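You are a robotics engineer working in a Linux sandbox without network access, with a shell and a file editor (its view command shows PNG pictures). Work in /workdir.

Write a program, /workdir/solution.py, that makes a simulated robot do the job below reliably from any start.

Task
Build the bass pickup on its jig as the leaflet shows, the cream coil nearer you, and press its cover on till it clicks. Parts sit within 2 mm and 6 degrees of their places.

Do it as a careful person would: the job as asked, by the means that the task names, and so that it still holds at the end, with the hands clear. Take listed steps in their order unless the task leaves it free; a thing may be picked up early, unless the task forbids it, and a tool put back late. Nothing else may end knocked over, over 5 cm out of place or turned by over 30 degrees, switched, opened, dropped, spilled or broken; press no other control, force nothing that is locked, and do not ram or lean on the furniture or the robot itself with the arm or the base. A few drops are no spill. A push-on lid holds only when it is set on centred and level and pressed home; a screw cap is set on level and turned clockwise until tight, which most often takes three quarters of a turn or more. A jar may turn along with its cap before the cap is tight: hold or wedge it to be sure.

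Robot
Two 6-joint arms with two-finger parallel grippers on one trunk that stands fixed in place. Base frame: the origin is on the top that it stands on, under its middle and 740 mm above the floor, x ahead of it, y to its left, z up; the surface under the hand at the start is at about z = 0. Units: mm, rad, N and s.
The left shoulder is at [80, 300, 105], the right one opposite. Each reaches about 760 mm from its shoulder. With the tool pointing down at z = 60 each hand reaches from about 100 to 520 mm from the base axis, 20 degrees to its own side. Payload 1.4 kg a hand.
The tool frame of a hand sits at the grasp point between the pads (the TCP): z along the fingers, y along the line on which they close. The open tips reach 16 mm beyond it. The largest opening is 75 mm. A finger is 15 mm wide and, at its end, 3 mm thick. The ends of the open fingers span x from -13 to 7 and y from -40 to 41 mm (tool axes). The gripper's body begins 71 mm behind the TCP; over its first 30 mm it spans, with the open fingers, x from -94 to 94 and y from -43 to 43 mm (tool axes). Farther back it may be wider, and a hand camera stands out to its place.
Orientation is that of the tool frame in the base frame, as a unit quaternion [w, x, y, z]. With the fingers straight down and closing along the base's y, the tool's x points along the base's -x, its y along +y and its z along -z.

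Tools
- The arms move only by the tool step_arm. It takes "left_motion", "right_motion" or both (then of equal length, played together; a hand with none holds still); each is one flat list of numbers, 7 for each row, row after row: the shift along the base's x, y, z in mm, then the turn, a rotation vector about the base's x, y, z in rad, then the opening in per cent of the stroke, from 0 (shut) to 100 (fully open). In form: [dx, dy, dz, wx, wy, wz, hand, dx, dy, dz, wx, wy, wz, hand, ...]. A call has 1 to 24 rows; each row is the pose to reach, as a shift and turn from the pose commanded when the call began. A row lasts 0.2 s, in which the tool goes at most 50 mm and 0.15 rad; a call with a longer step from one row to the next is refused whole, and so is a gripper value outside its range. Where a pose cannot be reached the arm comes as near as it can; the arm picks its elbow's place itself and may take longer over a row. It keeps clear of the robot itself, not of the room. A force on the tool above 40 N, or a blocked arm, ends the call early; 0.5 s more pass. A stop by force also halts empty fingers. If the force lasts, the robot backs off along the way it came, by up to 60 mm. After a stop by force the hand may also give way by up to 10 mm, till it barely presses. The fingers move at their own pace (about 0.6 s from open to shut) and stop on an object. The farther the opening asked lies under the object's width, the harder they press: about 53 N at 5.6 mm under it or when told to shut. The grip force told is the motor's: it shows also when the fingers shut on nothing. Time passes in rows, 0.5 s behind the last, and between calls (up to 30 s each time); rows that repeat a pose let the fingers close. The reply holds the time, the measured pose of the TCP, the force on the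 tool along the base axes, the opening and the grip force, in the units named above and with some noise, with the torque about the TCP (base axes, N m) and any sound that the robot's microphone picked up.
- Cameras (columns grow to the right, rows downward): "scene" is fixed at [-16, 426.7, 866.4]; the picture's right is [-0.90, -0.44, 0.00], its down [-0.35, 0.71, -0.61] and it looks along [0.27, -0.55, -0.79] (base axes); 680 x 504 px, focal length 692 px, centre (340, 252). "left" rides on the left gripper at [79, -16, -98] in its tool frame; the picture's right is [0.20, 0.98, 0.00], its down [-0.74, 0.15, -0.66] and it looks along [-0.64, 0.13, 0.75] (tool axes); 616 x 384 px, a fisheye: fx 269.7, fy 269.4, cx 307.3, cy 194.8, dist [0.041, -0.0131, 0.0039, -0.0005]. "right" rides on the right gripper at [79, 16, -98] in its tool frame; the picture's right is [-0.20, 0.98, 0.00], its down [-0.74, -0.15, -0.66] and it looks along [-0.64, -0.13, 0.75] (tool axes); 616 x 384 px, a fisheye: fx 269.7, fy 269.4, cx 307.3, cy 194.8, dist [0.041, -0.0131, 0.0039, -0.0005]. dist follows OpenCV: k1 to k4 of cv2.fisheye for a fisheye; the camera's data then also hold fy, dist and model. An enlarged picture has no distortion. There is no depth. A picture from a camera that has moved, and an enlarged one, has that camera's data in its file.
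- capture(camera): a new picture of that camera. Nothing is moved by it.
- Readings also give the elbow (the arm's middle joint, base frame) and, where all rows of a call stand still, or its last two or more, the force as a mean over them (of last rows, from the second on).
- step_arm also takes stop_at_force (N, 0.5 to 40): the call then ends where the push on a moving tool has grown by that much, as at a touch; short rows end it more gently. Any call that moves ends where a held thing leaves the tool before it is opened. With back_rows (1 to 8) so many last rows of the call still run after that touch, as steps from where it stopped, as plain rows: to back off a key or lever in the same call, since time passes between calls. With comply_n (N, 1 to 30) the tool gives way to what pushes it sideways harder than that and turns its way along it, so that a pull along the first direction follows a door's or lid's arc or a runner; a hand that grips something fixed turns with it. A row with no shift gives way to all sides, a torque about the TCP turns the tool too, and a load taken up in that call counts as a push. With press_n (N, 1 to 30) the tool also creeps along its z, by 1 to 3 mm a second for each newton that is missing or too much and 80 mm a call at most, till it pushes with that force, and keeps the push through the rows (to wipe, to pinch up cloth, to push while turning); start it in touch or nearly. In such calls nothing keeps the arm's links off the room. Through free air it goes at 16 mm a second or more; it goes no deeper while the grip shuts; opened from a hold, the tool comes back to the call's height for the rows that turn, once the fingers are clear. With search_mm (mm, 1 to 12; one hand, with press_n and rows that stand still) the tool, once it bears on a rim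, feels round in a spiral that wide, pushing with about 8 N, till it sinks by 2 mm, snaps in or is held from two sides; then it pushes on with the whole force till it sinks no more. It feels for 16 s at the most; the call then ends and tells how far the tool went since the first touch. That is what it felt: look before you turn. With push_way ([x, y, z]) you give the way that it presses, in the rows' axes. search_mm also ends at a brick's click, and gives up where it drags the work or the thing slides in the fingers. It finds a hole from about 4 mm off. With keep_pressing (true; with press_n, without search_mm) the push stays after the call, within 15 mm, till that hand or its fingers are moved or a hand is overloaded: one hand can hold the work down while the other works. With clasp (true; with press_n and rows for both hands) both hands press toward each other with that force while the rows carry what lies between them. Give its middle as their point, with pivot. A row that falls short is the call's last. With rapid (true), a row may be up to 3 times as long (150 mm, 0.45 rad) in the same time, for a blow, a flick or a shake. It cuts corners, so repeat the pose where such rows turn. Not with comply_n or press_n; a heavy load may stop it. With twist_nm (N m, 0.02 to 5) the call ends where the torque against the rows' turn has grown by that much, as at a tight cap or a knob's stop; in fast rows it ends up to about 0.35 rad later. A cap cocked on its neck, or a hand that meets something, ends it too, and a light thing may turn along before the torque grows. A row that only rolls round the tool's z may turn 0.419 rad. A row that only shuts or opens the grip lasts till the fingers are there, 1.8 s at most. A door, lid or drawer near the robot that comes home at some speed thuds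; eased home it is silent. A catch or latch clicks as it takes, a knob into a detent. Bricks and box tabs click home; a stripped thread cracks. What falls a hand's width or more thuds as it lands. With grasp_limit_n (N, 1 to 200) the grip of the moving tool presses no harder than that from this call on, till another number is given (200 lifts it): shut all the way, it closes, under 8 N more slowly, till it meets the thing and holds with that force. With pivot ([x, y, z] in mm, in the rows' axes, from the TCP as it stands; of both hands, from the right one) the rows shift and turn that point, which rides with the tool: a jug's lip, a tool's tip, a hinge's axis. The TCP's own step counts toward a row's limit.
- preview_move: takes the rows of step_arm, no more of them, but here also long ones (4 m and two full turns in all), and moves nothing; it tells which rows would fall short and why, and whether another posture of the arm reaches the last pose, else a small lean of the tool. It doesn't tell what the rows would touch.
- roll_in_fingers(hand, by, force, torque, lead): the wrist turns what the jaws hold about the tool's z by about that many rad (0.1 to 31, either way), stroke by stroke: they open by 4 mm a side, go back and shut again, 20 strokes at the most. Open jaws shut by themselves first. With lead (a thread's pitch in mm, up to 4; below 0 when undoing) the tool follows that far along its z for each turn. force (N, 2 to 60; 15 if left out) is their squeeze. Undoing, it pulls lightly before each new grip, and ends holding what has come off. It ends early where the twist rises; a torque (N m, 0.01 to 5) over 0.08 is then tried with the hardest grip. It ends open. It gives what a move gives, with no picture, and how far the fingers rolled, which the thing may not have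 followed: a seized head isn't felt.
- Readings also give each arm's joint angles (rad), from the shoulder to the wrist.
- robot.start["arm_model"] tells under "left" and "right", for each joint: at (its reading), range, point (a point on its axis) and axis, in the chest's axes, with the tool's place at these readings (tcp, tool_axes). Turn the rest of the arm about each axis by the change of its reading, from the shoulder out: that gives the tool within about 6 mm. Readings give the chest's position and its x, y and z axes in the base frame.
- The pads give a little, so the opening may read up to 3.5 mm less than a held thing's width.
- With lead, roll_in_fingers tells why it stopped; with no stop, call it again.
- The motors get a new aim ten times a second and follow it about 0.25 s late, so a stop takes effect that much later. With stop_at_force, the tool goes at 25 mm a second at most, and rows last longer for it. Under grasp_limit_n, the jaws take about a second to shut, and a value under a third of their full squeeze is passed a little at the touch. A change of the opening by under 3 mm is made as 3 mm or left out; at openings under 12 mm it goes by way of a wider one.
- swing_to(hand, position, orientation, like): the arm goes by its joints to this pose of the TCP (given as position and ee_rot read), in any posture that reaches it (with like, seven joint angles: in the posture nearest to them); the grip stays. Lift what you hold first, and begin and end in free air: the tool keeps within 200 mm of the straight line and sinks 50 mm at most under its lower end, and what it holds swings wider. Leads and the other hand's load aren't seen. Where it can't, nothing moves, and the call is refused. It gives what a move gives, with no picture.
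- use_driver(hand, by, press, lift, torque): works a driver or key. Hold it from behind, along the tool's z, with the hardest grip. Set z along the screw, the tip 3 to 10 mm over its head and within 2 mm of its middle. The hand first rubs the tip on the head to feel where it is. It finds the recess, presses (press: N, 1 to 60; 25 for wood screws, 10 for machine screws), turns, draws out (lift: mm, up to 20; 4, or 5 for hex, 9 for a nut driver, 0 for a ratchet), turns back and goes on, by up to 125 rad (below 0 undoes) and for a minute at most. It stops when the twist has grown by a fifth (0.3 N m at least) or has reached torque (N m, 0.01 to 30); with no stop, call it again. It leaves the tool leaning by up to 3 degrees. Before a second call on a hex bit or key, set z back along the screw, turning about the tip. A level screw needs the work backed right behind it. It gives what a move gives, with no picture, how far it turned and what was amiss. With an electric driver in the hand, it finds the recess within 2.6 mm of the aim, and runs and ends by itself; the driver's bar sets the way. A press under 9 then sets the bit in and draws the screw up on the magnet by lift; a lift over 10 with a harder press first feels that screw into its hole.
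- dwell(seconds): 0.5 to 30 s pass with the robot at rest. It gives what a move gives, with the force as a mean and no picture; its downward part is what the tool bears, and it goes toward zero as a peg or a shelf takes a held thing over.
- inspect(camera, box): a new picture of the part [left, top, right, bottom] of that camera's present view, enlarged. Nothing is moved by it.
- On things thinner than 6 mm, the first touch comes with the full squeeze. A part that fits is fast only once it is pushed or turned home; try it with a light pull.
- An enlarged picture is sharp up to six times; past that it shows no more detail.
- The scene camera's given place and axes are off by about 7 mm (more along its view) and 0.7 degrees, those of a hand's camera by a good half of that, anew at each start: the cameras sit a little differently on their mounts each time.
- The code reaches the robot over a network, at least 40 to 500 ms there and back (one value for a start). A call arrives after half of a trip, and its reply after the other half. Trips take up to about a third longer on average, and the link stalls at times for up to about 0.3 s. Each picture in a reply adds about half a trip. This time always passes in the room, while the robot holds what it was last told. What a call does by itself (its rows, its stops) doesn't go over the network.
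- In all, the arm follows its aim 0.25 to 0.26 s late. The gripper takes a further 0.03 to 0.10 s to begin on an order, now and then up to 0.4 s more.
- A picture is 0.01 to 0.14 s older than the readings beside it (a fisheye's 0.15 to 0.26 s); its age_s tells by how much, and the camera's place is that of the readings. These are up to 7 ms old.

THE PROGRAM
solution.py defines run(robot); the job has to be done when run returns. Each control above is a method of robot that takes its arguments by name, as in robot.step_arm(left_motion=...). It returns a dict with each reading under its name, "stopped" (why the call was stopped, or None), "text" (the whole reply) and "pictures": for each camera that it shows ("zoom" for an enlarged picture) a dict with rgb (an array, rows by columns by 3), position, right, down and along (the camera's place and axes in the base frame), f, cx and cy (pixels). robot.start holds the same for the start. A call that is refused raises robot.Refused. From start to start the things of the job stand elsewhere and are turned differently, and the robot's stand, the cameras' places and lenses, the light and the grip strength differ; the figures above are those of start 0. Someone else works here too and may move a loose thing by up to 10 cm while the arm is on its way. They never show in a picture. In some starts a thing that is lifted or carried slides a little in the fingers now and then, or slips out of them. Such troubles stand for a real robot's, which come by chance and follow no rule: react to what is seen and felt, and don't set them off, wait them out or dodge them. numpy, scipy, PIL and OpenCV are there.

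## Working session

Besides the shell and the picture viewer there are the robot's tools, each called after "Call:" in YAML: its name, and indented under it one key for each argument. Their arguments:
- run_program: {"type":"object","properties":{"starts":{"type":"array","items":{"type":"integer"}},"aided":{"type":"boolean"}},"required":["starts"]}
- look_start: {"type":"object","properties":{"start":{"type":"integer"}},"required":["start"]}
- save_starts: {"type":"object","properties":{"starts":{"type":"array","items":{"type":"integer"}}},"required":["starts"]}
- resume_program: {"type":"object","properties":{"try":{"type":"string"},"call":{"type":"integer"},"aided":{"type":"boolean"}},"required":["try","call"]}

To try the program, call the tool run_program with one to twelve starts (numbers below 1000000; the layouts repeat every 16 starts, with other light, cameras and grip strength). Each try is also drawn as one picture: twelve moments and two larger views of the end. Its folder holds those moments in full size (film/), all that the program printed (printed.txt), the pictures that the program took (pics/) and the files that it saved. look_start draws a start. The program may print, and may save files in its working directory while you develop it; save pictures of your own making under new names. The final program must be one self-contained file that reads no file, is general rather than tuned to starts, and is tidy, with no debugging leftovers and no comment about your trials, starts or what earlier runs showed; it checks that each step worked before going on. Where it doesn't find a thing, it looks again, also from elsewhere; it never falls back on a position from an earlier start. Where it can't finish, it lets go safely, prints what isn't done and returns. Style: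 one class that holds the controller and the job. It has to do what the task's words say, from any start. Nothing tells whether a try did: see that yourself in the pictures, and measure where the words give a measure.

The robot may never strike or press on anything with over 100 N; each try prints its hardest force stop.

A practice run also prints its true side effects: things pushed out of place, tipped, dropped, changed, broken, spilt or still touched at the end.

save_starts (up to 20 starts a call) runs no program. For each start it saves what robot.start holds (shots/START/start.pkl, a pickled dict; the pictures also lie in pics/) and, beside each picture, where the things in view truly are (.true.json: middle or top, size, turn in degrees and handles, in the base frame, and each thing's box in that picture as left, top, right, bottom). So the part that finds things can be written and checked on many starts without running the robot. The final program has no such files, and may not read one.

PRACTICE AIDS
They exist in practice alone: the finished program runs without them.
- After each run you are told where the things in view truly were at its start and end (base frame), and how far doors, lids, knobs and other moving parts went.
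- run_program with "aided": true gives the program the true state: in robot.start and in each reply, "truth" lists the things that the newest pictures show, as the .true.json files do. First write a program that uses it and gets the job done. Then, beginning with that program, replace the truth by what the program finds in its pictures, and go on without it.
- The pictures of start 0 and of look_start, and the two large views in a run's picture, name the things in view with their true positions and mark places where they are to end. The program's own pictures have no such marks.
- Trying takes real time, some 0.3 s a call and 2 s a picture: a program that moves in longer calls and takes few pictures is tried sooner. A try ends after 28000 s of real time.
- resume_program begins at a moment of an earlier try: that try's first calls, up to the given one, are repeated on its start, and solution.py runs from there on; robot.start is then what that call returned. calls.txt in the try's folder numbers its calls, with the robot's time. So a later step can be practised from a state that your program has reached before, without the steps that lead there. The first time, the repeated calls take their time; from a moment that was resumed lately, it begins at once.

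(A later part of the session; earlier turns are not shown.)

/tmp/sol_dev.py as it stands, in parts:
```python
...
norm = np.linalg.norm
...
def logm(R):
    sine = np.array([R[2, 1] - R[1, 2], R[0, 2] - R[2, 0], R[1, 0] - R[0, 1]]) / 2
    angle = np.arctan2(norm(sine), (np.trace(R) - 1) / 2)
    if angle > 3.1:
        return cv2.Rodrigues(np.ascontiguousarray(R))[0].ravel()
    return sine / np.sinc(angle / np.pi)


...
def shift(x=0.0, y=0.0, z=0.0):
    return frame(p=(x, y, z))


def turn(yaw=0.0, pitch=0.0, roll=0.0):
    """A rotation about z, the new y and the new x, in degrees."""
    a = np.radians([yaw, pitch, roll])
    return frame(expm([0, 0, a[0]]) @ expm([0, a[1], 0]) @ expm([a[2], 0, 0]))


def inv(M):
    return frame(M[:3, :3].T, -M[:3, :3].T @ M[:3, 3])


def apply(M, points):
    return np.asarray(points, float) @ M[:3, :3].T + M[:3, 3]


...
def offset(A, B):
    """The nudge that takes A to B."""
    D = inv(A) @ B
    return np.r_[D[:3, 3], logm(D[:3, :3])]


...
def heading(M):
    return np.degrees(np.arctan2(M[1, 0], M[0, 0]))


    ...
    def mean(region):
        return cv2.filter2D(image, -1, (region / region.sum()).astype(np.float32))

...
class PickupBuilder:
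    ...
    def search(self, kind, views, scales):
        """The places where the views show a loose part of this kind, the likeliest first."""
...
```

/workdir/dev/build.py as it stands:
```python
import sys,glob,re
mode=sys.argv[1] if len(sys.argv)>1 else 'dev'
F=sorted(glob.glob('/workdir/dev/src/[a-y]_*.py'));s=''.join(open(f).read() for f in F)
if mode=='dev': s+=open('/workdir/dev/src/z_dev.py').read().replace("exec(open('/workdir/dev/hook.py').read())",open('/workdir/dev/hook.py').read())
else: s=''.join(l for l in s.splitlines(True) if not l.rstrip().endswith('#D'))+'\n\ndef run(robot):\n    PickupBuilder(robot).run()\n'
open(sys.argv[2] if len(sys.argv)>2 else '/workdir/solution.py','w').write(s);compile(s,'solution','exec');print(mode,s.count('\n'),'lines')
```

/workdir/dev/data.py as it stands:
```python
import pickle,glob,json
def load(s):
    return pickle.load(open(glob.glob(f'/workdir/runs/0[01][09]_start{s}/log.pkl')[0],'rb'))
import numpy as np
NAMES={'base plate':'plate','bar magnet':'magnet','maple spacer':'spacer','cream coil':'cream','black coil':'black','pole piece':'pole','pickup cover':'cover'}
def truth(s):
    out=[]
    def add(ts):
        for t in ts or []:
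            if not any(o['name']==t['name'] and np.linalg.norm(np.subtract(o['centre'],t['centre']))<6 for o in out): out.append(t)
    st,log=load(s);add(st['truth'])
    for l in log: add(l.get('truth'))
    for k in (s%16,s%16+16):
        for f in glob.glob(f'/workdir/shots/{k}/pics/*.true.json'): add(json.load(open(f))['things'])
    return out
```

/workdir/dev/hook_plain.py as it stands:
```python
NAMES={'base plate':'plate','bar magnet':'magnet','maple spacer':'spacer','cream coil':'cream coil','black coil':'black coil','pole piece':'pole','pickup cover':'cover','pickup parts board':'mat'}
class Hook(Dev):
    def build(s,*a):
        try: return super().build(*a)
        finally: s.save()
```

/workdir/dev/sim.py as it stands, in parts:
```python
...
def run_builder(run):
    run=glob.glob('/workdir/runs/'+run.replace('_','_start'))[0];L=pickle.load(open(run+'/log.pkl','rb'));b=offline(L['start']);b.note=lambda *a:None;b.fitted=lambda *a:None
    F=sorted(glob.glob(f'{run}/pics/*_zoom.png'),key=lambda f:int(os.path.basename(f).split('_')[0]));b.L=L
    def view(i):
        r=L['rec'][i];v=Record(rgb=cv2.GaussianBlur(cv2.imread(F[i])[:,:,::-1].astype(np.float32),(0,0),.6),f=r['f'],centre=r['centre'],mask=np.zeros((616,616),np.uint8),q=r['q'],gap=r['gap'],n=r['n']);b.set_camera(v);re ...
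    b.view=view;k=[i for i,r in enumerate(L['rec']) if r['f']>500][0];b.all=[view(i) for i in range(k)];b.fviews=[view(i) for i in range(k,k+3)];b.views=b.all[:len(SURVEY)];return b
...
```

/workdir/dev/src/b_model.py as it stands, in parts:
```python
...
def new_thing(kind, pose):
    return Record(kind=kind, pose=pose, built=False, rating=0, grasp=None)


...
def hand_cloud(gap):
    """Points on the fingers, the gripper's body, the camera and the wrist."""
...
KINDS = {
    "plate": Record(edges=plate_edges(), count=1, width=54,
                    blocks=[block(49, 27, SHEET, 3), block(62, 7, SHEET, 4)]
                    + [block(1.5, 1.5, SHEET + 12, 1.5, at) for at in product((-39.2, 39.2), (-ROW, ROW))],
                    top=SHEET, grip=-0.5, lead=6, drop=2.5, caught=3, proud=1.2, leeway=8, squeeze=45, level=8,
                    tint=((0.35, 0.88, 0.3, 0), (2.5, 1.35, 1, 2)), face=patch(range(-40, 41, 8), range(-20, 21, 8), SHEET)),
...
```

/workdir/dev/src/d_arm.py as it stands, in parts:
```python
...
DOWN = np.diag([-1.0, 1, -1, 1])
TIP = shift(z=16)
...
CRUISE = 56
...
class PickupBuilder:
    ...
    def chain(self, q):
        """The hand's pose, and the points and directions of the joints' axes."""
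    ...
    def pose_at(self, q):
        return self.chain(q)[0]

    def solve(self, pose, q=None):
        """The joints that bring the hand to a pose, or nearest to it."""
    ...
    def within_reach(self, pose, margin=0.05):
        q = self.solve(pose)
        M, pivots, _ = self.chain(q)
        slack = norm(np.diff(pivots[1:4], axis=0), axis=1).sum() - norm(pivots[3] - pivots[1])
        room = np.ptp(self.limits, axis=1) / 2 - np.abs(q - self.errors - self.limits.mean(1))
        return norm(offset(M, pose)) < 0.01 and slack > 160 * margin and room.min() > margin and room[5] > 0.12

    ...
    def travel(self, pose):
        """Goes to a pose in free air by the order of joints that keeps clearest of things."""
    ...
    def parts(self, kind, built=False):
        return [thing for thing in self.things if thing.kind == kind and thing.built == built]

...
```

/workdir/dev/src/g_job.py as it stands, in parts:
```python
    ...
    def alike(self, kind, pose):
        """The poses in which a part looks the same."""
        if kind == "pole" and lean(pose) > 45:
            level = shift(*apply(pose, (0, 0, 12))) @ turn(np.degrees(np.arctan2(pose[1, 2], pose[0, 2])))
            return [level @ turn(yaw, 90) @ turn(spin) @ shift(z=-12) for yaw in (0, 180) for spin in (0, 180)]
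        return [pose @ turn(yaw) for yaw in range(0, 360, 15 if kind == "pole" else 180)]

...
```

```bash
cd /workdir && cat > /tmp/t1.py <<'E'
exec(open('/workdir/dev/sim.py').read())
b=run_builder('019_100');L=b.L;b.errors,b.mount=L['errors'],L['mount']
b.things=[new_thing(k,p) for k,p,_ in L['things']]
for t,(k,p,bu) in zip(b.things,L['things']): t.built=bu
b.jig=b.parts('jig',True)[0]
p=b.parts('plate')[0];print(p.pose,b.shoulder[:3,3]);print(b.limits, b.zero)
kind=KINDS['plate']
def slack(pose):
    q=b.solve(pose);M,pv,_=b.chain(q)
    s=norm(np.diff(pv[1:4],axis=0),axis=1).sum()-norm(pv[3]-pv[1]);room=np.ptp(b.limits,axis=1)/2-np.abs(q-b.errors-b.limits.mean(1))
    return 'miss %.1f slack %.1f room %s'%(norm(offset(M,pose)),s,np.round(room,2))
for pose in b.alike('plate',p.pose):
  for tilt in (25,39,-20,-28):
    for along in (-18,18):
        g=inv(shift(along,0,0)@turn(0,-tilt)@DOWN);h=pose@inv(g)
        print(round(heading(pose)),tilt,along,slack(h),'|',slack(shift(z=CRUISE-h[2,3])@h))
E
python3 /tmp/t1.py; sed -n '/^350 ==/,/^433 ==/p' runs/019_start107/notes.txt | grep -v "fit\|touch" | cut -c1-150
```

```text
[[ -0.26  -0.97  -0.   437.8 ]
 [  0.95  -0.26   0.17  80.6 ]
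 [ -0.17   0.04   0.99  13.49]
 [  0.     0.     0.     1.  ]] [  59.8 -300.     0. ]
[[-2.58  3.02]
 [-1.54  2.06]
 [ 0.03  3.05]
 [-1.54  1.54]
 [ 0.03  3.11]
 [-2.06  2.06]] [0.   0.43 1.27 1.43 1.57 0.01]
105 25 -18 miss 17.8 slack 0.8 room [ 2.28  0.77  0.09 -0.07  1.26  1.06] | miss 32.9 slack 1.9 room [ 2.28  0.81  0.03 -0.17  1.26  1.06]
105 25 18 miss 31.2 slack 0.9 room [ 2.22  0.74  0.08 -0.04  1.27  1.12] | miss 47.7 slack 1.9 room [ 2.22  0.79  0.03 -0.14  1.27  1.12]
105 39 -18 miss 0.0 slack 10.2 room [2.35 1.02 0.6  0.28 1.04 1.02] | miss 4.3 slack 0.3 room [ 2.35  0.86  0.13 -0.03  1.04  1.02]
105 39 18 miss 0.0 slack 0.5 room [2.29 0.84 0.29 0.17 1.05 1.09] | miss 17.0 slack 1.9 room [ 2.29  0.8   0.03 -0.04  1.05  1.09]
105 -20 -18 miss 103.9 slack 1.5 room [ 2.08  0.62  0.05 -0.4   1.19  1.29] | miss 112.3 slack 1.9 room [ 2.08  0.67  0.03 -0.47  1.2   1.29]
105 -20 18 miss 124.3 slack 1.7 room [ 2.04  0.6   0.03 -0.4   1.22  1.33] | miss 133.0 slack 1.9 room [ 2.04  0.67  0.03 -0.47  1.23  1.33]
105 -28 -18 miss 116.3 slack 1.6 room [ 2.06  0.58  0.04 -0.47  1.11  1.35] | miss 123.1 slack 1.9 room [ 2.06  0.64  0.03 -0.53  1.12  1.34]
105 -28 18 miss 136.9 slack 1.8 room [ 2.01  0.57  0.03 -0.47  1.15  1.38] | miss 144.1 slack 1.9 room [ 2.02  0.64  0.03 -0.53  1.15  1.38]
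-75 25 -18 miss 99.2 slack 1.9 room [ 2.11  0.66  0.03 -0.51  1.12 -0.3 ] | miss 110.2 slack 1.9 room [ 2.11  0.73  0.03 -0.57  1.13 -0.3 ]
-75 25 18 miss 81.6 slack 1.9 room [ 2.16  0.67  0.03 -0.51  1.09 -0.26] | miss 92.0 slack 1.9 room [ 2.16  0.74  0.03 -0.57  1.1  -0.25]
-75 39 -18 miss 124.4 slack 1.9 room [ 2.06  0.62  0.03 -0.65  1.   -0.43] | miss 132.8 slack 1.9 room [ 2.06  0.69  0.03 -0.7   1.01 -0.42]
-75 39 18 miss 106.6 slack 1.9 room [ 2.11  0.63  0.03 -0.65  0.96 -0.39] | miss 114.4 slack 1.9 room [ 2.11  0.69  0.03 -0.7   0.97 -0.39]
-75 -20 -18 miss 0.0 slack 0.9 room [ 2.34  0.85  0.32  0.03  1.34 -0.01] | miss 15.3 slack 1.2 room [ 2.34  0.8   0.06 -0.18  1.34 -0.01]
-75 -20 18 miss 0.0 slack 10.9 room [2.4  1.01 0.61 0.15 1.34 0.05] | miss 2.7 slack 0.0 room [ 2.4   0.89  0.23 -0.12  1.34  0.05]
-75 -28 -18 miss 0.0 slack 17.0 room [2.38 1.02 0.71 0.3  1.21 0.02] | miss 0.0 slack 2.5 room [2.38 0.95 0.4  0.05 1.21 0.02]
-75 -28 18 miss 0.0 slack 25.1 room [2.44 1.09 0.82 0.31 1.2  0.09] | miss 0.0 slack 12.0 room [2.44 1.07 0.63 0.14 1.2  0.09]
350 == pole [ 181.9 -166.8    0. ] 0.00 650.40
350 plan 1.72 0.00 165.00 25.50 3.25
352 track 0.94
354 track 0.83
356 down [ 0.21 -0.29  0.67] [-0.5 -0.5  1.5]
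357 grip 8.10 34.00
357 grasp [ 0.    0.16  0.    0.4   0.   -0.26]
358 held 0.88 [-0.01 -0.03  0.01  0.11  0.   -0.  ] [0.88 0.67 0.  ]
361 held 0.79 [-0.07 -0.03 -0.    0.08  0.02  0.  ] [0.79 0.61 0.89]
361 aim [-2.97  0.15 35.33  0.18 -0.32  0.63] 2.64
363 held 0.82 [ 0.04 -0.01  0.02  0.08  0.02 -0.  ] [0.82 0.62 0.89]
363 aim [ 0.06 -0.12 23.53  0.16  0.21 -0.65] 0.30
365 at [-0.68 -0.67 16.74 -0.07  0.32  0.04] [ 0.8 -0.2  5.6]
365 stands 2.25
365 HEIGHT 16.75 [ 0.8 -0.2  5.6]
367 held 0.89 [-0.06 -0.03 -0.    0.09 -0.    0.  ] [0.89 0.61 0.  ]
367 aim [-0.41  1.05 23.27  0.4  -0.08 -0.04] 1.24
369 held 0.75 [ 0.02 -0.03  0.01  0.11  0.    0.  ] [0.75 0.71 0.75]
369 aim [-0.1  -1.2  24.24  0.04 -0.09 -0.1 ] 1.07
371 held 0.88 [-0.05 -0.05  0.    0.1   0.01  0.  ] [0.88 0.87 0.  ]
371 aim [-0.38  0.19 23.76  0.15  0.11 -0.01] 0.33
373 at [-1.65 -0.05 19.65 -0.08  0.11  0.22] [-0.3  0.2  4.1]
373 stands -0.66
373 HEIGHT 19.66 [-0.3  0.2  4.1]
375 held 0.75 [-0.04 -0.01  0.01  0.06  0.05 -0.  ] [0.75 0.66 0.87]
375 aim [ 0.72  0.39 22.1   0.14 -0.01  0.02] 0.91
377 held 0.89 [ 0.   -0.04  0.01  0.01  0.    0.  ] [0.89 0.46 0.  ]
377 aim [-0.7  -1.19 24.3  -0.1   0.05 -0.05] 1.04
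379 held 0.82 [ 0.   -0.02  0.01 -0.01  0.   -0.  ] [0.82 0.71 0.87]
379 aim [ 0.09 -0.14 24.03  0.01 -0.06 -0.01] 0.32
381 at [-1.5  -0.26 18.64  0.12  0.17 -0.01] [1.3 0.9 6.9]
381 stands 0.34
381 HEIGHT 18.66 [1.3 0.9 6.9]
383 held 0.82 [ 0.02 -0.03  0.    0.   -0.03 -0.  ] [0.82 0.66 0.83]
383 aim [-0.4   0.03 22.75  0.15 -0.   -0.01] 0.22
385 at [-1.44 -0.57 18.76 -0.19  0.11  0.34] [1.7 0.6 6.2]
385 stands 0.23
385 HEIGHT 18.77 [1.7 0.6 6.2]
386 SETBACK the pole does not go into its seat
394 == pole [ 182.6  -166.24    1.65] 0.48 736.40
394 plan 1.72 0.48 150.62 25.50 3.25
397 track 0.76
399 track 0.78
401 down [ 0.07  0.29 -0.44] [0.2 0.  0.1]
402 grip 8.10 40.20
402 grasp [ 0.    0.52  0.   -0.09  0.    0.38]
403 held 0.92 [ 0.31 -0.05  0.07  0.14  0.07 -0.  ] [0.92 0.93 0.  ]
406 held 0.90 [ 0.06 -0.03  0.03  0.1   0.05  0.  ] [0.9  0.69 0.  ]
406 aim [-1.13  0.19 38.13  0.47 -0.32  0.6 ] 0.82
408 held 0.82 [ 0.03 -0.04  0.02  0.1   0.02 -0.  ] [0.82 0.67 0.87]
408 aim [ 0.45 -0.32 22.66  0.05 -0.25 -0.84] 0.70
410 at [-0.34 -0.23 17.96  0.05 -0.25 -0.15] [1.  1.4 6. ]
410 stands 1.04
410 HEIGHT 17.96 [1.  1.4 6. ]
412 held 0.81 [-0.09 -0.03 -0.    0.09  0.03  0.  ] [0.81 0.74 0.84]
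412 aim [ 0.01  0.26 23.13  0.16 -0.22 -0.12] 0.38
414 at [-0.91  0.57  4.02  0.27  0.35 -0.13] [ 0.4 -0.1  4.6]
414 HEIGHT 4.02 [ 0.4 -0.1  4.6]
417 SEAT [ 0.03 -0.04  3.    0.02  0.01  0.  ] 0.04 3.00 [0.45 0.48 0.47 0.46]
424 jig 0.12
430 press 8 [ 1.84 -1.16  0.44] [-0.1  1.8  9.3]
432 FELT 0.12
433 == pole [261.9 -74.8   0. ] 0.00 810.70
```

```bash
cd /workdir && cp -r dev/src dev/src_v17 && cat > dev/hook.py <<'E'
class Hook(Dev):
    def run(s):
        out=[]
        def prev(poses):
            start=s.pose_at(s.q)@inv(TIP);poses=[p@inv(TIP) for p in poses]
            rows=[np.r_[p[:3,3]-start[:3,3],logm(p[:3,:3]@start[:3,:3].T),50] for p in poses]
            return s.robot.preview_move(right_motion=np.concatenate(rows).tolist())
        t0=time.time()
        for bearing in (-100,-60,-10):
            for z in (5,60):
                for yaw in range(-60,240,37):
                  for tilt,roll in ((0,0),):
                    poses=[turn(bearing)@shift(r,0,z)@turn(-bearing+yaw+60)@turn(0,tilt,roll)@DOWN for r in range(190,40,-8)]
                    if not s.within_reach(poses[8]): continue
                    try: r=prev(poses)
                    except s.robot.Refused as e: r={'text':'REF '+str(e)}
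                    out.append((bearing,z,yaw,poses,{k:v for k,v in r.items() if k!='pictures'}))
        pickle.dump(out,open('prev.pkl','wb'));print(len(out),time.time()-t0)
E
python3 dev/build.py dev
```

```text
dev 1580 lines
```

Call:
run_program:
  starts: [111]
  aided: true

```text
start 111: the program ran to its end; ended at 7 s after 38 calls; force stops 0; side effects: none; picture: runs/020_start111/film.png
truly, at the start (base frame, mm): base plate middle [185.0, 16.0, 7.0], turned -179.0 degrees; bar magnet middle [274.0, -14.0, 18.0], turned -90.0 degrees; maple spacer middle [363.0, -132.0, 18.0], turned -90.0 degrees; maple spacer middle [329.0, -132.0, 18.0], turned -90.0 degrees; cream coil middle [416.0, -259.0, 7.0], turned -88.0 degrees; black coil middle [8.0, -88.0, 7.0], turned 27.0 degrees; pole piece middle [351.0, -354.0, 12.0], turned -162.0 degrees; pole piece middle [-19.0, -149.0, 12.0], turned 74.0 degrees; pole piece middle [338.0, -78.0, 20.0], turned -174.0 degrees; pole piece middle [110.0, -238.0, 12.0], turned -140.0 degrees; pole piece middle [424.0, -78.0, 12.0], turned 7.0 degrees; pole piece middle [16.0, -149.0, 12.0], turned -46.0 degrees; pole piece middle [257.0, -248.0, 20.0], turned 102.0 degrees; pole piece middle [309.0, -167.0, 20.0], turned 174.0 degrees; pickup cover middle [202.0, -297.0, 11.0], turned -94.0 degrees; leaflet middle [541.0, 423.0, 133.0], turned -90.0 degrees
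truly, at the end (base frame, mm): base plate middle [185.0, 16.0, 7.0], turned -179.0 degrees; bar magnet middle [274.0, -14.0, 18.0], turned -90.0 degrees; maple spacer middle [363.0, -132.0, 18.0], turned -90.0 degrees; maple spacer middle [329.0, -132.0, 18.0], turned -90.0 degrees; cream coil middle [416.0, -259.0, 7.0], turned -88.0 degrees; black coil middle [8.0, -88.0, 7.0], turned 27.0 degrees; pole piece middle [351.0, -354.0, 12.0], turned -162.0 degrees; pole piece middle [-19.0, -149.0, 12.0], turned 74.0 degrees; pole piece middle [338.0, -78.0, 20.0], turned -174.0 degrees; pole piece middle [110.0, -238.0, 12.0], turned -140.0 degrees; pole piece middle [424.0, -78.0, 12.0], turned 7.0 degrees; pole piece middle [16.0, -149.0, 12.0], turned -46.0 degrees; pole piece middle [257.0, -248.0, 20.0], turned 102.0 degrees; pole piece middle [309.0, -167.0, 20.0], turned 174.0 degrees; pickup cover middle [202.0, -297.0, 11.0], turned -94.0 degrees; leaflet middle [541.0, 423.0, 133.0], turned -90.0 degrees
38 28.724021673202515
```

```bash
cd /workdir && cat > /tmp/t2.py <<'E'
import pickle,re,numpy as np
O=pickle.load(open('/workdir/runs/020_start111/prev.pkl','rb'))
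print(O[0][4].keys());print(O[0][4]['text'][:900]);print(O[3][4]['text'][:900])
for b,z,yaw,P,r in O:
    m=re.search(r'row[s]? (\d+)[^\n]{0,100}',r['text']);print(b,z,yaw+60,m and (190-8*(int(m.group(1))-1),m.group(0)[:90]))
E
python3 /tmp/t2.py
```

```text
dict_keys(['stopped', 'text', 'right hand would fall short', 'truth'])
right hand would fall short: row 1, 2, 3, 4, 5, 6, 7, 8, 9, 10, 11, 12, 13, 14, 15, 16, 17, 18, 19 (row 1: the arm would meet the robot's body; short by 177.0 mm and 0.0 rad; no clear posture reaches the last pose from here)
right hand would fall short: row 1, 2, 3, 4, 5, 6, 7, 8, 9, 10, 11, 12, 13, 14, 15, 16, 17, 18, 19 (row 1: the arm would meet the robot's body; short by 221.0 mm and 0.925 rad; no clear posture reaches the last pose from here)
-100 5 0 (190, 'row 1, 2, 3, 4, 5, 6, 7, 8, 9, 10, 11, 12, 13, 14, 15, 16, 17, 18, 19 (row 1: the arm woul')
-100 5 37 (190, 'row 1, 2, 3, 4, 5, 6, 7, 8, 9, 10, 11, 12, 13, 14, 15, 16, 17, 18, 19 (row 1: the arm woul')
-100 5 74 (190, 'row 1, 2, 3, 4, 5, 6, 7, 8, 9, 10, 11, 12, 13, 14, 15, 16, 17, 18, 19 (row 1: the arm woul')
-100 5 111 (190, 'row 1, 2, 3, 4, 5, 6, 7, 8, 9, 10, 11, 12, 13, 14, 15, 16, 17, 18, 19 (row 1: the arm woul')
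-100 5 148 (190, 'row 1, 2, 3, 4, 5, 6, 7, 8, 9, 10, 11, 12, 13, 14, 15, 16, 17, 18, 19 (row 1: the arm woul')
-100 5 185 (190, 'row 1, 2, 3, 4, 5, 6, 7, 8, 9, 10, 11, 12, 13, 14, 15, 16, 17, 18, 19 (row 1: the arm woul')
-100 5 222 (190, 'row 1, 2, 3, 4, 5, 6, 7, 8, 9, 10, 11, 12, 13, 14, 15, 16, 17, 18, 19 (row 1: the arm woul')
-100 60 0 (190, 'row 1, 2, 3, 4, 5, 6, 7, 8, 9, 10, 11, 12, 13, 14, 15, 16, 17, 18, 19 (row 1: the arm woul')
-100 60 37 (190, 'row 1, 2, 3, 4, 5, 6, 7, 8, 9, 10, 11, 12, 13, 14, 15, 16, 17, 18, 19 (row 1: the arm woul')
-100 60 74 (190, 'row 1, 2, 3, 4, 5, 6, 7, 8, 9, 10, 11, 12, 13, 14, 15, 16, 17, 18, 19 (row 1: the arm woul')
-100 60 111 (190, 'row 1, 2, 3, 4, 5, 6, 7, 8, 9, 10, 11, 12, 13, 14, 15, 16, 17, 18, 19 (row 1: the arm woul')
-100 60 148 (190, 'row 1, 2, 3, 4, 5, 6, 7, 8, 9, 10, 11, 12, 13, 14, 15, 16, 17, 18, 19 (row 1: the arm woul')
-100 60 185 (190, 'row 1, 2, 3, 4, 5, 6, 7, 8, 9, 10, 11, 12, 13, 14, 15, 16, 17, 18, 19 (row 1: the arm woul')
-100 60 222 (190, 'row 1, 2, 3, 4, 5, 6, 7, 8, 9, 10, 11, 12, 13, 14, 15, 16, 17, 18, 19 (row 1: the arm woul')
-60 5 0 (190, 'row 1, 2, 3, 4, 5, 6, 7, 8, 9, 10, 11, 12, 13, 14, 15, 16, 17, 18, 19 (row 1: the arm woul')
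-60 5 37 (102, "row 12, 13, 14, 15, 16, 17, 18, 19 (row 12: the arm would meet the robot's body; short by ")
-60 5 74 (190, 'row 1, 2, 3, 4, 5, 6, 7, 8, 9, 10, 11, 12, 13, 14, 15, 16, 17, 18, 19 (row 1: the arm woul')
-60 5 111 (190, 'row 1, 2, 3, 4, 5, 6, 7, 8, 9, 10, 11, 12, 13, 14, 15, 16, 17, 18, 19 (row 1: the arm woul')
-60 5 148 (190, 'row 1, 2, 3, 4, 5, 6, 7, 8, 9, 10, 11, 12, 13, 14, 15, 16, 17, 18, 19 (row 1: the arm woul')
-60 5 185 (190, 'row 1, 2, 3, 4, 5, 6, 7, 8, 9, 10, 11, 12, 13, 14, 15, 16, 17, 18, 19 (row 1: joint 6 at i')
-60 60 0 (190, "row 1, 17, 18, 19 (row 1: the arm would meet the robot's body; short by 3.0 mm and 0.0 rad")
-60 60 37 (78, "row 15, 16, 17, 18, 19 (row 15: the arm would meet the robot's body; short by 4.0 mm and 0")
-60 60 74 (94, "row 13, 14, 15, 16, 17, 18, 19 (row 13: the arm would meet the robot's body; short by 6.0 ")
-60 60 111 (102, "row 12, 13, 14, 15, 16, 17, 18, 19 (row 12: the arm would meet the robot's body; short by ")
-60 60 148 (110, "row 11, 12, 13, 14, 15, 16, 17, 18, 19 (row 11: the arm would meet the robot's body; short")
-60 60 185 (190, 'row 1, 2, 3, 4, 5, 6, 7, 8, 9, 10, 11, 12, 13, 14, 15, 16, 17, 18, 19 (row 1: joint 6 at i')
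-10 5 0 (102, "row 12, 13, 14, 15, 16, 17, 18, 19 (row 12: the arm would meet the robot's body; short by ")
-10 5 37 (78, "row 15, 16, 17, 18, 19 (row 15: the arm would meet the robot's body; short by 8.0 mm and 0")
-10 5 74 (102, "row 12, 13, 14, 15, 16, 17, 18, 19 (row 12: the arm would meet the robot's body; short by ")
-10 5 111 (110, "row 11, 12, 13, 14, 15, 16, 17, 18, 19 (row 11: the arm would meet the robot's body; short")
-10 5 148 (134, "row 8, 9, 10, 11, 12, 13, 14, 15, 16, 17, 18, 19 (row 8: the arm would meet the robot's bo")
-10 5 185 (190, 'row 1, 2, 3, 4, 5, 6, 7, 8, 9, 10, 11, 12, 13, 14, 15, 16, 17, 18, 19 (row 1: joint 6 at i')
-10 60 0 (86, "row 14, 15, 16, 17, 18, 19 (row 14: the arm would meet the robot's body; short by 7.0 mm a")
-10 60 37 (54, "row 18, 19 (row 18: the arm would meet the robot's body; short by 6.0 mm and 0.0 rad; no c")
-10 60 74 (78, "row 15, 16, 17, 18, 19 (row 15: the arm would meet the robot's body; short by 3.0 mm and 0")
-10 60 111 (86, "row 14, 15, 16, 17, 18, 19 (row 14: the arm would meet the robot's body; short by 4.0 mm a")
-10 60 148 (102, "row 12, 13, 14, 15, 16, 17, 18, 19 (row 12: the arm would meet the robot's body; short by ")
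-10 60 185 (190, 'row 1, 2, 3, 4, 5, 6, 7, 8, 9, 10, 11, 12, 13, 14, 15, 16, 17, 18, 19 (row 1: joint 6 at i')
```

```bash
cd /workdir && cat > dev/hook.py <<'E'
class Hook(Dev):
    def run(s):
        out=[]
        def prev(poses):
            start=s.pose_at(s.q)@inv(TIP);poses=[p@inv(TIP) for p in poses]
            rows=[np.r_[p[:3,3]-start[:3,3],logm(p[:3,:3]@start[:3,:3].T),50] for p in poses]
            return s.robot.preview_move(right_motion=np.concatenate(rows).tolist())
        t0=time.time();rng=np.random.default_rng(0)
        s.travel(shift(230,-130,110)@turn(45)@DOWN)
        while len(out)<130:
            bearing=rng.uniform(-110,20);z=rng.choice([5,30,60]);yaw=rng.uniform(-60,230);tilt=rng.choice([0,0,20,-20]);roll=rng.choice([0,0,20,-20])
            poses=[turn(bearing)@shift(r,0,z)@turn(-bearing+yaw)@turn(0,tilt,roll)@DOWN for r in range(160,30,-12)]
            if not all(s.within_reach(p) for p in poses[:8:3]): continue
            lead=[s.pose_at(q) for q in np.linspace(s.q,s.solve(poses[0]),7)[1:-1]]
            try: r=prev(lead+poses)
            except s.robot.Refused as e: r={'text':'REF '+str(e)}
            out.append((bearing,z,yaw,tilt,roll,lead+poses,r['text']))
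        pickle.dump(out,open('prev.pkl','wb'));print(len(out),time.time()-t0)
E
python3 dev/build.py dev
```

```text
dev 1580 lines
```

Call:
run_program:
  starts: [111]
  aided: true

```text
start 111: the program ran to its end; ended at 28 s after 131 calls; force stops 0; side effects: none; picture: runs/021_start111/film.png
truly, at the start (base frame, mm): base plate middle [185.0, 16.0, 7.0], turned -179.0 degrees; bar magnet middle [274.0, -14.0, 18.0], turned -90.0 degrees; maple spacer middle [363.0, -132.0, 18.0], turned -90.0 degrees; maple spacer middle [329.0, -132.0, 18.0], turned -90.0 degrees; cream coil middle [416.0, -259.0, 7.0], turned -88.0 degrees; black coil middle [8.0, -88.0, 7.0], turned 27.0 degrees; pole piece middle [351.0, -354.0, 12.0], turned -162.0 degrees; pole piece middle [-19.0, -149.0, 12.0], turned 74.0 degrees; pole piece middle [338.0, -78.0, 20.0], turned -174.0 degrees; pole piece middle [110.0, -238.0, 12.0], turned -140.0 degrees; pole piece middle [424.0, -78.0, 12.0], turned 7.0 degrees; pole piece middle [16.0, -149.0, 12.0], turned -46.0 degrees; pole piece middle [257.0, -248.0, 20.0], turned 102.0 degrees; pole piece middle [309.0, -167.0, 20.0], turned 174.0 degrees; pickup cover middle [202.0, -297.0, 11.0], turned -94.0 degrees; leaflet middle [541.0, 423.0, 133.0], turned -90.0 degrees
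truly, at the end (base frame, mm): base plate middle [185.0, 16.0, 7.0], turned -179.0 degrees; bar magnet middle [274.0, -14.0, 18.0], turned -90.0 degrees; maple spacer middle [363.0, -132.0, 18.0], turned -90.0 degrees; maple spacer middle [329.0, -132.0, 18.0], turned -90.0 degrees; cream coil middle [416.0, -259.0, 7.0], turned -88.0 degrees; black coil middle [8.0, -88.0, 7.0], turned 27.0 degrees; pole piece middle [351.0, -354.0, 12.0], turned -162.0 degrees; pole piece middle [-19.0, -149.0, 12.0], turned 74.0 degrees; pole piece middle [338.0, -78.0, 20.0], turned -174.0 degrees; pole piece middle [110.0, -238.0, 12.0], turned -140.0 degrees; pole piece middle [424.0, -78.0, 12.0], turned 7.0 degrees; pole piece middle [16.0, -149.0, 12.0], turned -46.0 degrees; pole piece middle [257.0, -248.0, 20.0], turned 102.0 degrees; pole piece middle [309.0, -167.0, 20.0], turned 174.0 degrees; pickup cover middle [202.0, -297.0, 11.0], turned -94.0 degrees; pickup parts board middle [317.0, -132.0, 8.0], turned -90.0 degrees
130 65.08005118370056
```

```bash
cd /workdir && cp dev/hook_plain.py dev/hook.py; cat > /tmp/t2.py <<'E'
exec(open('/workdir/dev/sim.py').read())
import re
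O=pickle.load(open('/workdir/runs/021_start111/prev.pkl','rb'))
cloud=hand_cloud(37.5);D=[]
for b,z,yaw,tilt,roll,P,t in O:
    m=re.search(r'\(row (\d+): (.*?); short by ([\d.]+)',t)
    if not m: print('ok',round(b),z,round(yaw),t[:60]);continue
    k=int(m.group(1))-1
    if k<6 or 'body' not in m.group(2): print('early',round(b),z,round(yaw),k,m.group(2),m.group(3));continue
    pose=turn(b)@shift(float(m.group(3)))@turn(-b)@P[k]
    pts=apply(pose,cloud);r=norm(pts[:,:2],axis=1);i=r.argmin()
    D.append(pose)
    print('%4d z%2d yaw %4d t%3d r%3d  tcp r %3d | min r %5.1f at z %4d hand pt %s'%(b,z,yaw,tilt,roll,norm(pose[:2,3]),r[i],pts[i,2],cloud[i]))
pickle.dump(D,open('/workdir/dev/mastdata.pkl','wb'))
E
python3 /tmp/t2.py | sort -k12 -n | cut -c1-120
```

```text
   0 z30 yaw   81 t-20 r  0  tcp r  99 | min r  52.5 at z  101 hand pt [-16.11  45.75 -70.  ]
   2 z30 yaw  143 t-20 r  0  tcp r  97 | min r  17.2 at z  128 hand pt [-97.    45.75 -70.  ]
   5 z 5 yaw  -23 t  0 r-20  tcp r  69 | min r  56.1 at z   86 hand pt [  7.   -45.75 -70.  ]
   5 z30 yaw   79 t-20 r  0  tcp r  99 | min r  50.2 at z   93 hand pt [  7.    45.75 -70.  ]
   5 z60 yaw  123 t  0 r  0  tcp r  90 | min r  35.0 at z  130 hand pt [-39.22  45.75 -70.  ]
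   6 z30 yaw   73 t  0 r-20  tcp r 109 | min r  36.8 at z  144 hand pt [  70.   32. -133.]
   6 z60 yaw  141 t  0 r  0  tcp r 110 | min r  33.0 at z  130 hand pt [-73.89  45.75 -70.  ]
   7 z 5 yaw    9 t  0 r-20  tcp r  54 | min r  36.3 at z   99 hand pt [  70.    0. -101.]
  -1 z30 yaw    9 t-20 r-20  tcp r 154 | min r  20.0 at z  112 hand pt [ 102.    0. -133.]
  -2 z30 yaw   94 t  0 r-20  tcp r 123 | min r  11.8 at z  233 hand pt [  -8.   36. -230.]
  -2 z30 yaw  -15 t  0 r 20  tcp r 108 | min r   5.9 at z  160 hand pt [ 102.   16. -133.]
  -3 z60 yaw   25 t  0 r  0  tcp r  79 | min r   5.8 at z  161 hand pt [  70.   32. -101.]
  -3 z60 yaw   75 t  0 r 20  tcp r  70 | min r  50.0 at z   67 hand pt [ 5.8  21.55  0.  ]
  -3 z60 yaw  180 t  0 r  0  tcp r  95 | min r   6.5 at z  138 hand pt [-97.   0. -78.]
  -5 z60 yaw   79 t-20 r-20  tcp r 109 | min r  14.5 at z  278 hand pt [ -80.   36. -230.]
  -6 z60 yaw  110 t-20 r  0  tcp r  80 | min r  25.4 at z  147 hand pt [-62.33  45.75 -70.  ]
  -7 z60 yaw   33 t-20 r 20  tcp r  67 | min r  29.6 at z  134 hand pt [  7.    45.75 -70.  ]
  -8 z 5 yaw   31 t-20 r  0  tcp r 100 | min r  29.1 at z  223 hand pt [  -8.   36. -230.]
  11 z 5 yaw   67 t  0 r-20  tcp r 111 | min r  18.4 at z  119 hand pt [  70.   32. -133.]
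  12 z 5 yaw  -12 t  0 r-20  tcp r  68 | min r  55.3 at z   86 hand pt [  7.   -45.75 -70.  ]
  14 z30 yaw  147 t-20 r-20  tcp r 130 | min r  31.6 at z  110 hand pt [-97.    45.75 -70.  ]
  15 z60 yaw  190 t  0 r  0  tcp r 102 | min r  10.3 at z  130 hand pt [-97.    18.75 -70.  ]
  19 z30 yaw   73 t-20 r-20  tcp r 109 | min r  21.4 at z  171 hand pt [  -8.   36. -170.]
  19 z30 yaw   80 t-20 r  0  tcp r 103 | min r  46.6 at z  137 hand pt [   8.   44. -117.]
 -10 z30 yaw  -32 t 20 r  0  tcp r  62 | min r  24.1 at z  159 hand pt [ 102.    0. -101.]
 -11 z60 yaw  121 t  0 r  0  tcp r 101 | min r  29.4 at z  130 hand pt [-62.33  45.75 -70.  ]
 -12 z30 yaw   67 t 20 r 20  tcp r  91 | min r  70.6 at z   38 hand pt [ 5.8  21.55  0.  ]
 -17 z30 yaw  -18 t  0 r  0  tcp r  91 | min r   5.0 at z  131 hand pt [  86.    0. -101.]
 -21 z60 yaw   46 t  0 r 20  tcp r  70 | min r  49.1 at z   67 hand pt [ 5.8  21.55  0.  ]
 -21 z60 yaw  178 t 20 r-20  tcp r 134 | min r  27.6 at z  103 hand pt [-97.   -45.75 -70.  ]
 -21 z60 yaw  182 t 20 r-20  tcp r 125 | min r  32.9 at z  103 hand pt [-97.   -45.75 -70.  ]
 -28 z60 yaw   67 t-20 r  0  tcp r  78 | min r  33.2 at z  139 hand pt [-39.22  45.75 -70.  ]
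 -30 z30 yaw   51 t  0 r 20  tcp r  93 | min r  72.2 at z   37 hand pt [ 5.8  21.55  0.  ]
 -30 z30 yaw  141 t  0 r 20  tcp r 113 | min r  14.9 at z  111 hand pt [-97.    45.75 -70.  ]
 -32 z30 yaw   53 t  0 r  0  tcp r  96 | min r  51.1 at z  100 hand pt [  7.    45.75 -70.  ]
 -32 z30 yaw  149 t-20 r  0  tcp r  67 | min r   4.4 at z  136 hand pt [-97.   0. -78.]
 -33 z 5 yaw  100 t-20 r-20  tcp r 140 | min r  40.8 at z   85 hand pt [-97.    45.75 -70.  ]
 -33 z60 yaw   78 t-20 r  0  tcp r  80 | min r  28.7 at z  147 hand pt [-62.33  45.75 -70.  ]
 -34 z 5 yaw   -2 t 20 r-20  tcp r  67 | min r   5.9 at z  129 hand pt [ 102.    0. -101.]
 -34 z30 yaw  146 t  0 r 20  tcp r 110 | min r  13.2 at z  154 hand pt [ -97.   44. -117.]
 -34 z60 yaw   92 t  0 r-20  tcp r 133 | min r   6.8 at z  263 hand pt [ -80.   36. -230.]
 -34 z60 yaw  134 t  0 r-20  tcp r 109 | min r  11.2 at z  177 hand pt [ -97.  -22. -117.]
 -35 z 5 yaw   54 t 20 r-20  tcp r 136 | min r  60.4 at z   96 hand pt [   8.   44. -117.]
 -36 z 5 yaw   52 t-20 r 20  tcp r  87 | min r  67.7 at z   12 hand pt [-1.73 21.55  0.  ]
 -36 z60 yaw   15 t  0 r  0  tcp r  65 | min r  32.8 at z  138 hand pt [  8.  44. -78.]
 -37 z30 yaw   59 t  0 r  0  tcp r  97 | min r  50.8 at z  100 hand pt [-16.11  45.75 -70.  ]
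 -39 z30 yaw   58 t  0 r  0  tcp r  96 | min r  50.5 at z   99 hand pt [-16.11  45.75 -70.  ]
 -41 z60 yaw  165 t  0 r  0  tcp r 116 | min r   9.3 at z  130 hand pt [-97.   -45.75 -70.  ]
 -43 z60 yaw  129 t-20 r  0  tcp r  65 | min r   8.8 at z  166 hand pt [-97.   0. -78.]
 -44 z30 yaw   25 t  0 r  0  tcp r  95 | min r  51.2 at z  100 hand pt [  7.    45.75 -70.  ]
 -45 z60 yaw   93 t  0 r-20  tcp r 151 | min r  24.6 at z  154 hand pt [ -97.   44. -117.]
 -46 z30 yaw   -6 t-20 r  0  tcp r  86 | min r  19.3 at z  248 hand pt [  -8.   36. -230.]
 -46 z30 yaw   31 t 20 r  0  tcp r  93 | min r  58.5 at z   98 hand pt [  7.    45.75 -70.  ]
 -48 z30 yaw    2 t  0 r  0  tcp r  86 | min r  38.7 at z  131 hand pt [  70.   32. -101.]
 -48 z30 yaw  162 t-20 r-20  tcp r  72 | min r  17.8 at z  139 hand pt [-97.   -45.75 -70.  ]
 -51 z60 yaw    6 t-20 r-20  tcp r  97 | min r  11.6 at z  146 hand pt [   8.   44. -117.]
 -51 z60 yaw   57 t  0 r  0  tcp r  85 | min r  35.2 at z  129 hand pt [-27.67  45.75 -70.  ]
 -54 z 5 yaw  120 t-20 r  0  tcp r  76 | min r  13.8 at z  111 hand pt [-97.   0. -78.]
 -58 z60 yaw  157 t  0 r  0  tcp r 122 | min r  25.7 at z  130 hand pt [-97.   -45.75 -70.  ]
 -59 z30 yaw  117 t 20 r 20  tcp r 154 | min r  20.9 at z  114 hand pt [ -97.   44. -117.]
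 -59 z30 yaw  120 t  0 r 20  tcp r 111 | min r  14.2 at z  154 hand pt [ -97.   44. -117.]
 -63 z60 yaw  105 t  0 r  0  tcp r 113 | min r  14.0 at z  138 hand pt [-97.  22. -78.]
 -68 z60 yaw   -7 t  0 r-20  tcp r 109 | min r  28.2 at z  174 hand pt [  70.   32. -133.]
 -69 z60 yaw   18 t 20 r-20  tcp r 109 | min r  39.7 at z  151 hand pt [   8.   44. -117.]
 -71 z30 yaw   62 t  0 r  0  tcp r 127 | min r  46.2 at z  100 hand pt [-85.44  45.75 -70.  ]
 -80 z 5 yaw  141 t-20 r 20  tcp r 139 | min r  39.2 at z   85 hand pt [-97.   -45.75 -70.  ]
 -80 z60 yaw  120 t  0 r  0  tcp r 142 | min r  35.8 at z  130 hand pt [-97.   -45.75 -70.  ]
 -92 z30 yaw  149 t-20 r 20  tcp r 127 | min r  30.5 at z  152 hand pt [ -97.  -44. -117.]
 -93 z 5 yaw   21 t 20 r-20  tcp r 154 | min r  31.0 at z  193 hand pt [  -8.   36. -230.]
 -99 z60 yaw  208 t  0 r-20  tcp r  60 | min r  42.2 at z  141 hand pt [  7.   -45.75 -70.  ]
-102 z60 yaw   37 t 20 r  0  tcp r 147 | min r  49.1 at z   92 hand pt [-97.    45.75 -70.  ]
-106 z30 yaw  -12 t 20 r-20  tcp r 119 | min r  40.6 at z  121 hand pt [   8.   44. -117.]
early -100 30 78 4 the arm would meet the robot's body 37.0
early -101 30 108 3 the arm would meet the robot's body 20.0
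early -101 30 65 3 the arm would meet the robot's body 16.0
early -101 60 85 4 the arm would meet the robot's body 17.0
early -108 30 147 3 the arm would meet the robot's body 42.0
early -109 5 34 3 the arm would meet the robot's body 15.0
early -110 60 189 2 the arm would meet the robot's body 24.0
early -22 5 139 5 the arm would meet the robot's body 19.0
early -24 5 109 5 the arm would meet the robot's body 6.0
early -28 30 -11 5 the arm would meet the robot's body 4.0
early -38 5 186 5 the arm would meet the robot's body 13.0
early -4 5 205 5 the arm would meet the robot's body 20.0
early -45 60 63 5 the arm would meet the robot's body 7.0
early -50 60 169 5 the arm would meet the robot's body 14.0
early -56 5 146 4 the arm would meet the robot's body 16.0
early -57 5 -2 5 the arm would meet the robot's body 10.0
early -59 5 204 4 the arm would meet the robot's body 21.0
early -63 5 107 5 the arm would meet the robot's body 9.0
early -64 30 136 5 the arm would meet the robot's body 5.0
early -66 30 98 5 the arm would meet the robot's body 22.0
early -67 30 -2 5 the arm would meet the robot's body 18.0
early -68 30 -6 4 the arm would meet the robot's body 9.0
early -70 30 198 5 the arm would meet the robot's body 26.0
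early -73 5 105 3 the arm would meet the robot's body 11.0
early -74 60 214 4 the arm would meet the robot's body 4.0
early -76 5 146 4 the arm would meet the robot's body 30.0
early -80 5 17 5 the arm would meet the robot's body 37.0
early -81 60 209 5 the arm would meet the robot's body 24.0
early -81 60 45 5 the arm would meet the robot's body 7.0
early -84 5 169 2 the arm would meet the robot's body 9.0
early -85 30 -40 4 the arm would meet the robot's body 13.0
early -85 30 115 3 the arm would meet the robot's body 32.0
early -85 30 135 4 the arm would meet the robot's body 27.0
early -86 60 50 5 the arm would meet the robot's body 26.0
early -87 5 136 4 the arm would meet the robot's body 17.0
early -92 5 147 2 the arm would meet the robot's body 18.0
early -92 60 31 5 the arm would meet the robot's body 11.0
early -94 5 128 3 the arm would meet the robot's body 41.0
early -95 30 134 4 the arm would meet the robot's body 28.0
early -95 60 151 4 the arm would meet the robot's body 25.0
early -98 30 225 3 the arm would meet the robot's body 25.0
early -99 60 55 3 the arm would meet the robot's body 7.0
ok -7 5 5 every row is in reach
 -54 z 5 yaw  -24 t 20 r  0  tcp r  60 | min r   2.4 at z  164 hand pt [ 102.   32. -133.]
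   4 z 5 yaw   39 t 20 r 20  tcp r  64 | min r  42.5 at z  139 hand pt [ 102.   32. -101.]
  12 z 5 yaw   45 t 20 r  0  tcp r  65 | min r   5.4 at z  164 hand pt [ 102.   32. -133.]
  19 z 5 yaw  -10 t  0 r  0  tcp r  68 | min r  36.0 at z  106 hand pt [  70.    0. -101.]
 -10 z 5 yaw   34 t 20 r 20  tcp r  71 | min r  54.9 at z  133 hand pt [  86.   32. -101.]
  -1 z 5 yaw   50 t 20 r  0  tcp r  81 | min r  32.0 at z  164 hand pt [ 102.   32. -133.]
 -22 z 5 yaw   32 t  0 r 20  tcp r  83 | min r  63.5 at z   12 hand pt [ 5.8  21.55  0.  ]
  10 z 5 yaw  111 t  0 r 20  tcp r  93 | min r  73.1 at z   12 hand pt [-5.5  21.55  0.  ]
 -34 z 5 yaw   95 t  0 r 20  tcp r  99 | min r  56.4 at z   86 hand pt [-62.33  45.75 -70.  ]
   2 z 5 yaw  103 t  0 r  0  tcp r 109 | min r  61.3 at z   75 hand pt [-16.11  45.75 -70.  ]
 -16 z 5 yaw  159 t  0 r  0  tcp r 127 | min r  30.8 at z   83 hand pt [-97.   0. -78.]
  18 z 5 yaw  184 t  0 r 20  tcp r 131 | min r  32.5 at z   86 hand pt [-97.    45.75 -70.  ]
 -13 z 5 yaw  187 t  0 r  0  tcp r 135 | min r  29.7 at z   74 hand pt [-97.   -45.75 -70.  ]
 -53 z 5 yaw   88 t  0 r  0  tcp r 142 | min r  43.8 at z   74 hand pt [-97.    45.75 -70.  ]
 -14 z 5 yaw  118 t 20 r  0  tcp r 161 | min r  72.2 at z   37 hand pt [-97.    45.75 -70.  ]
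```

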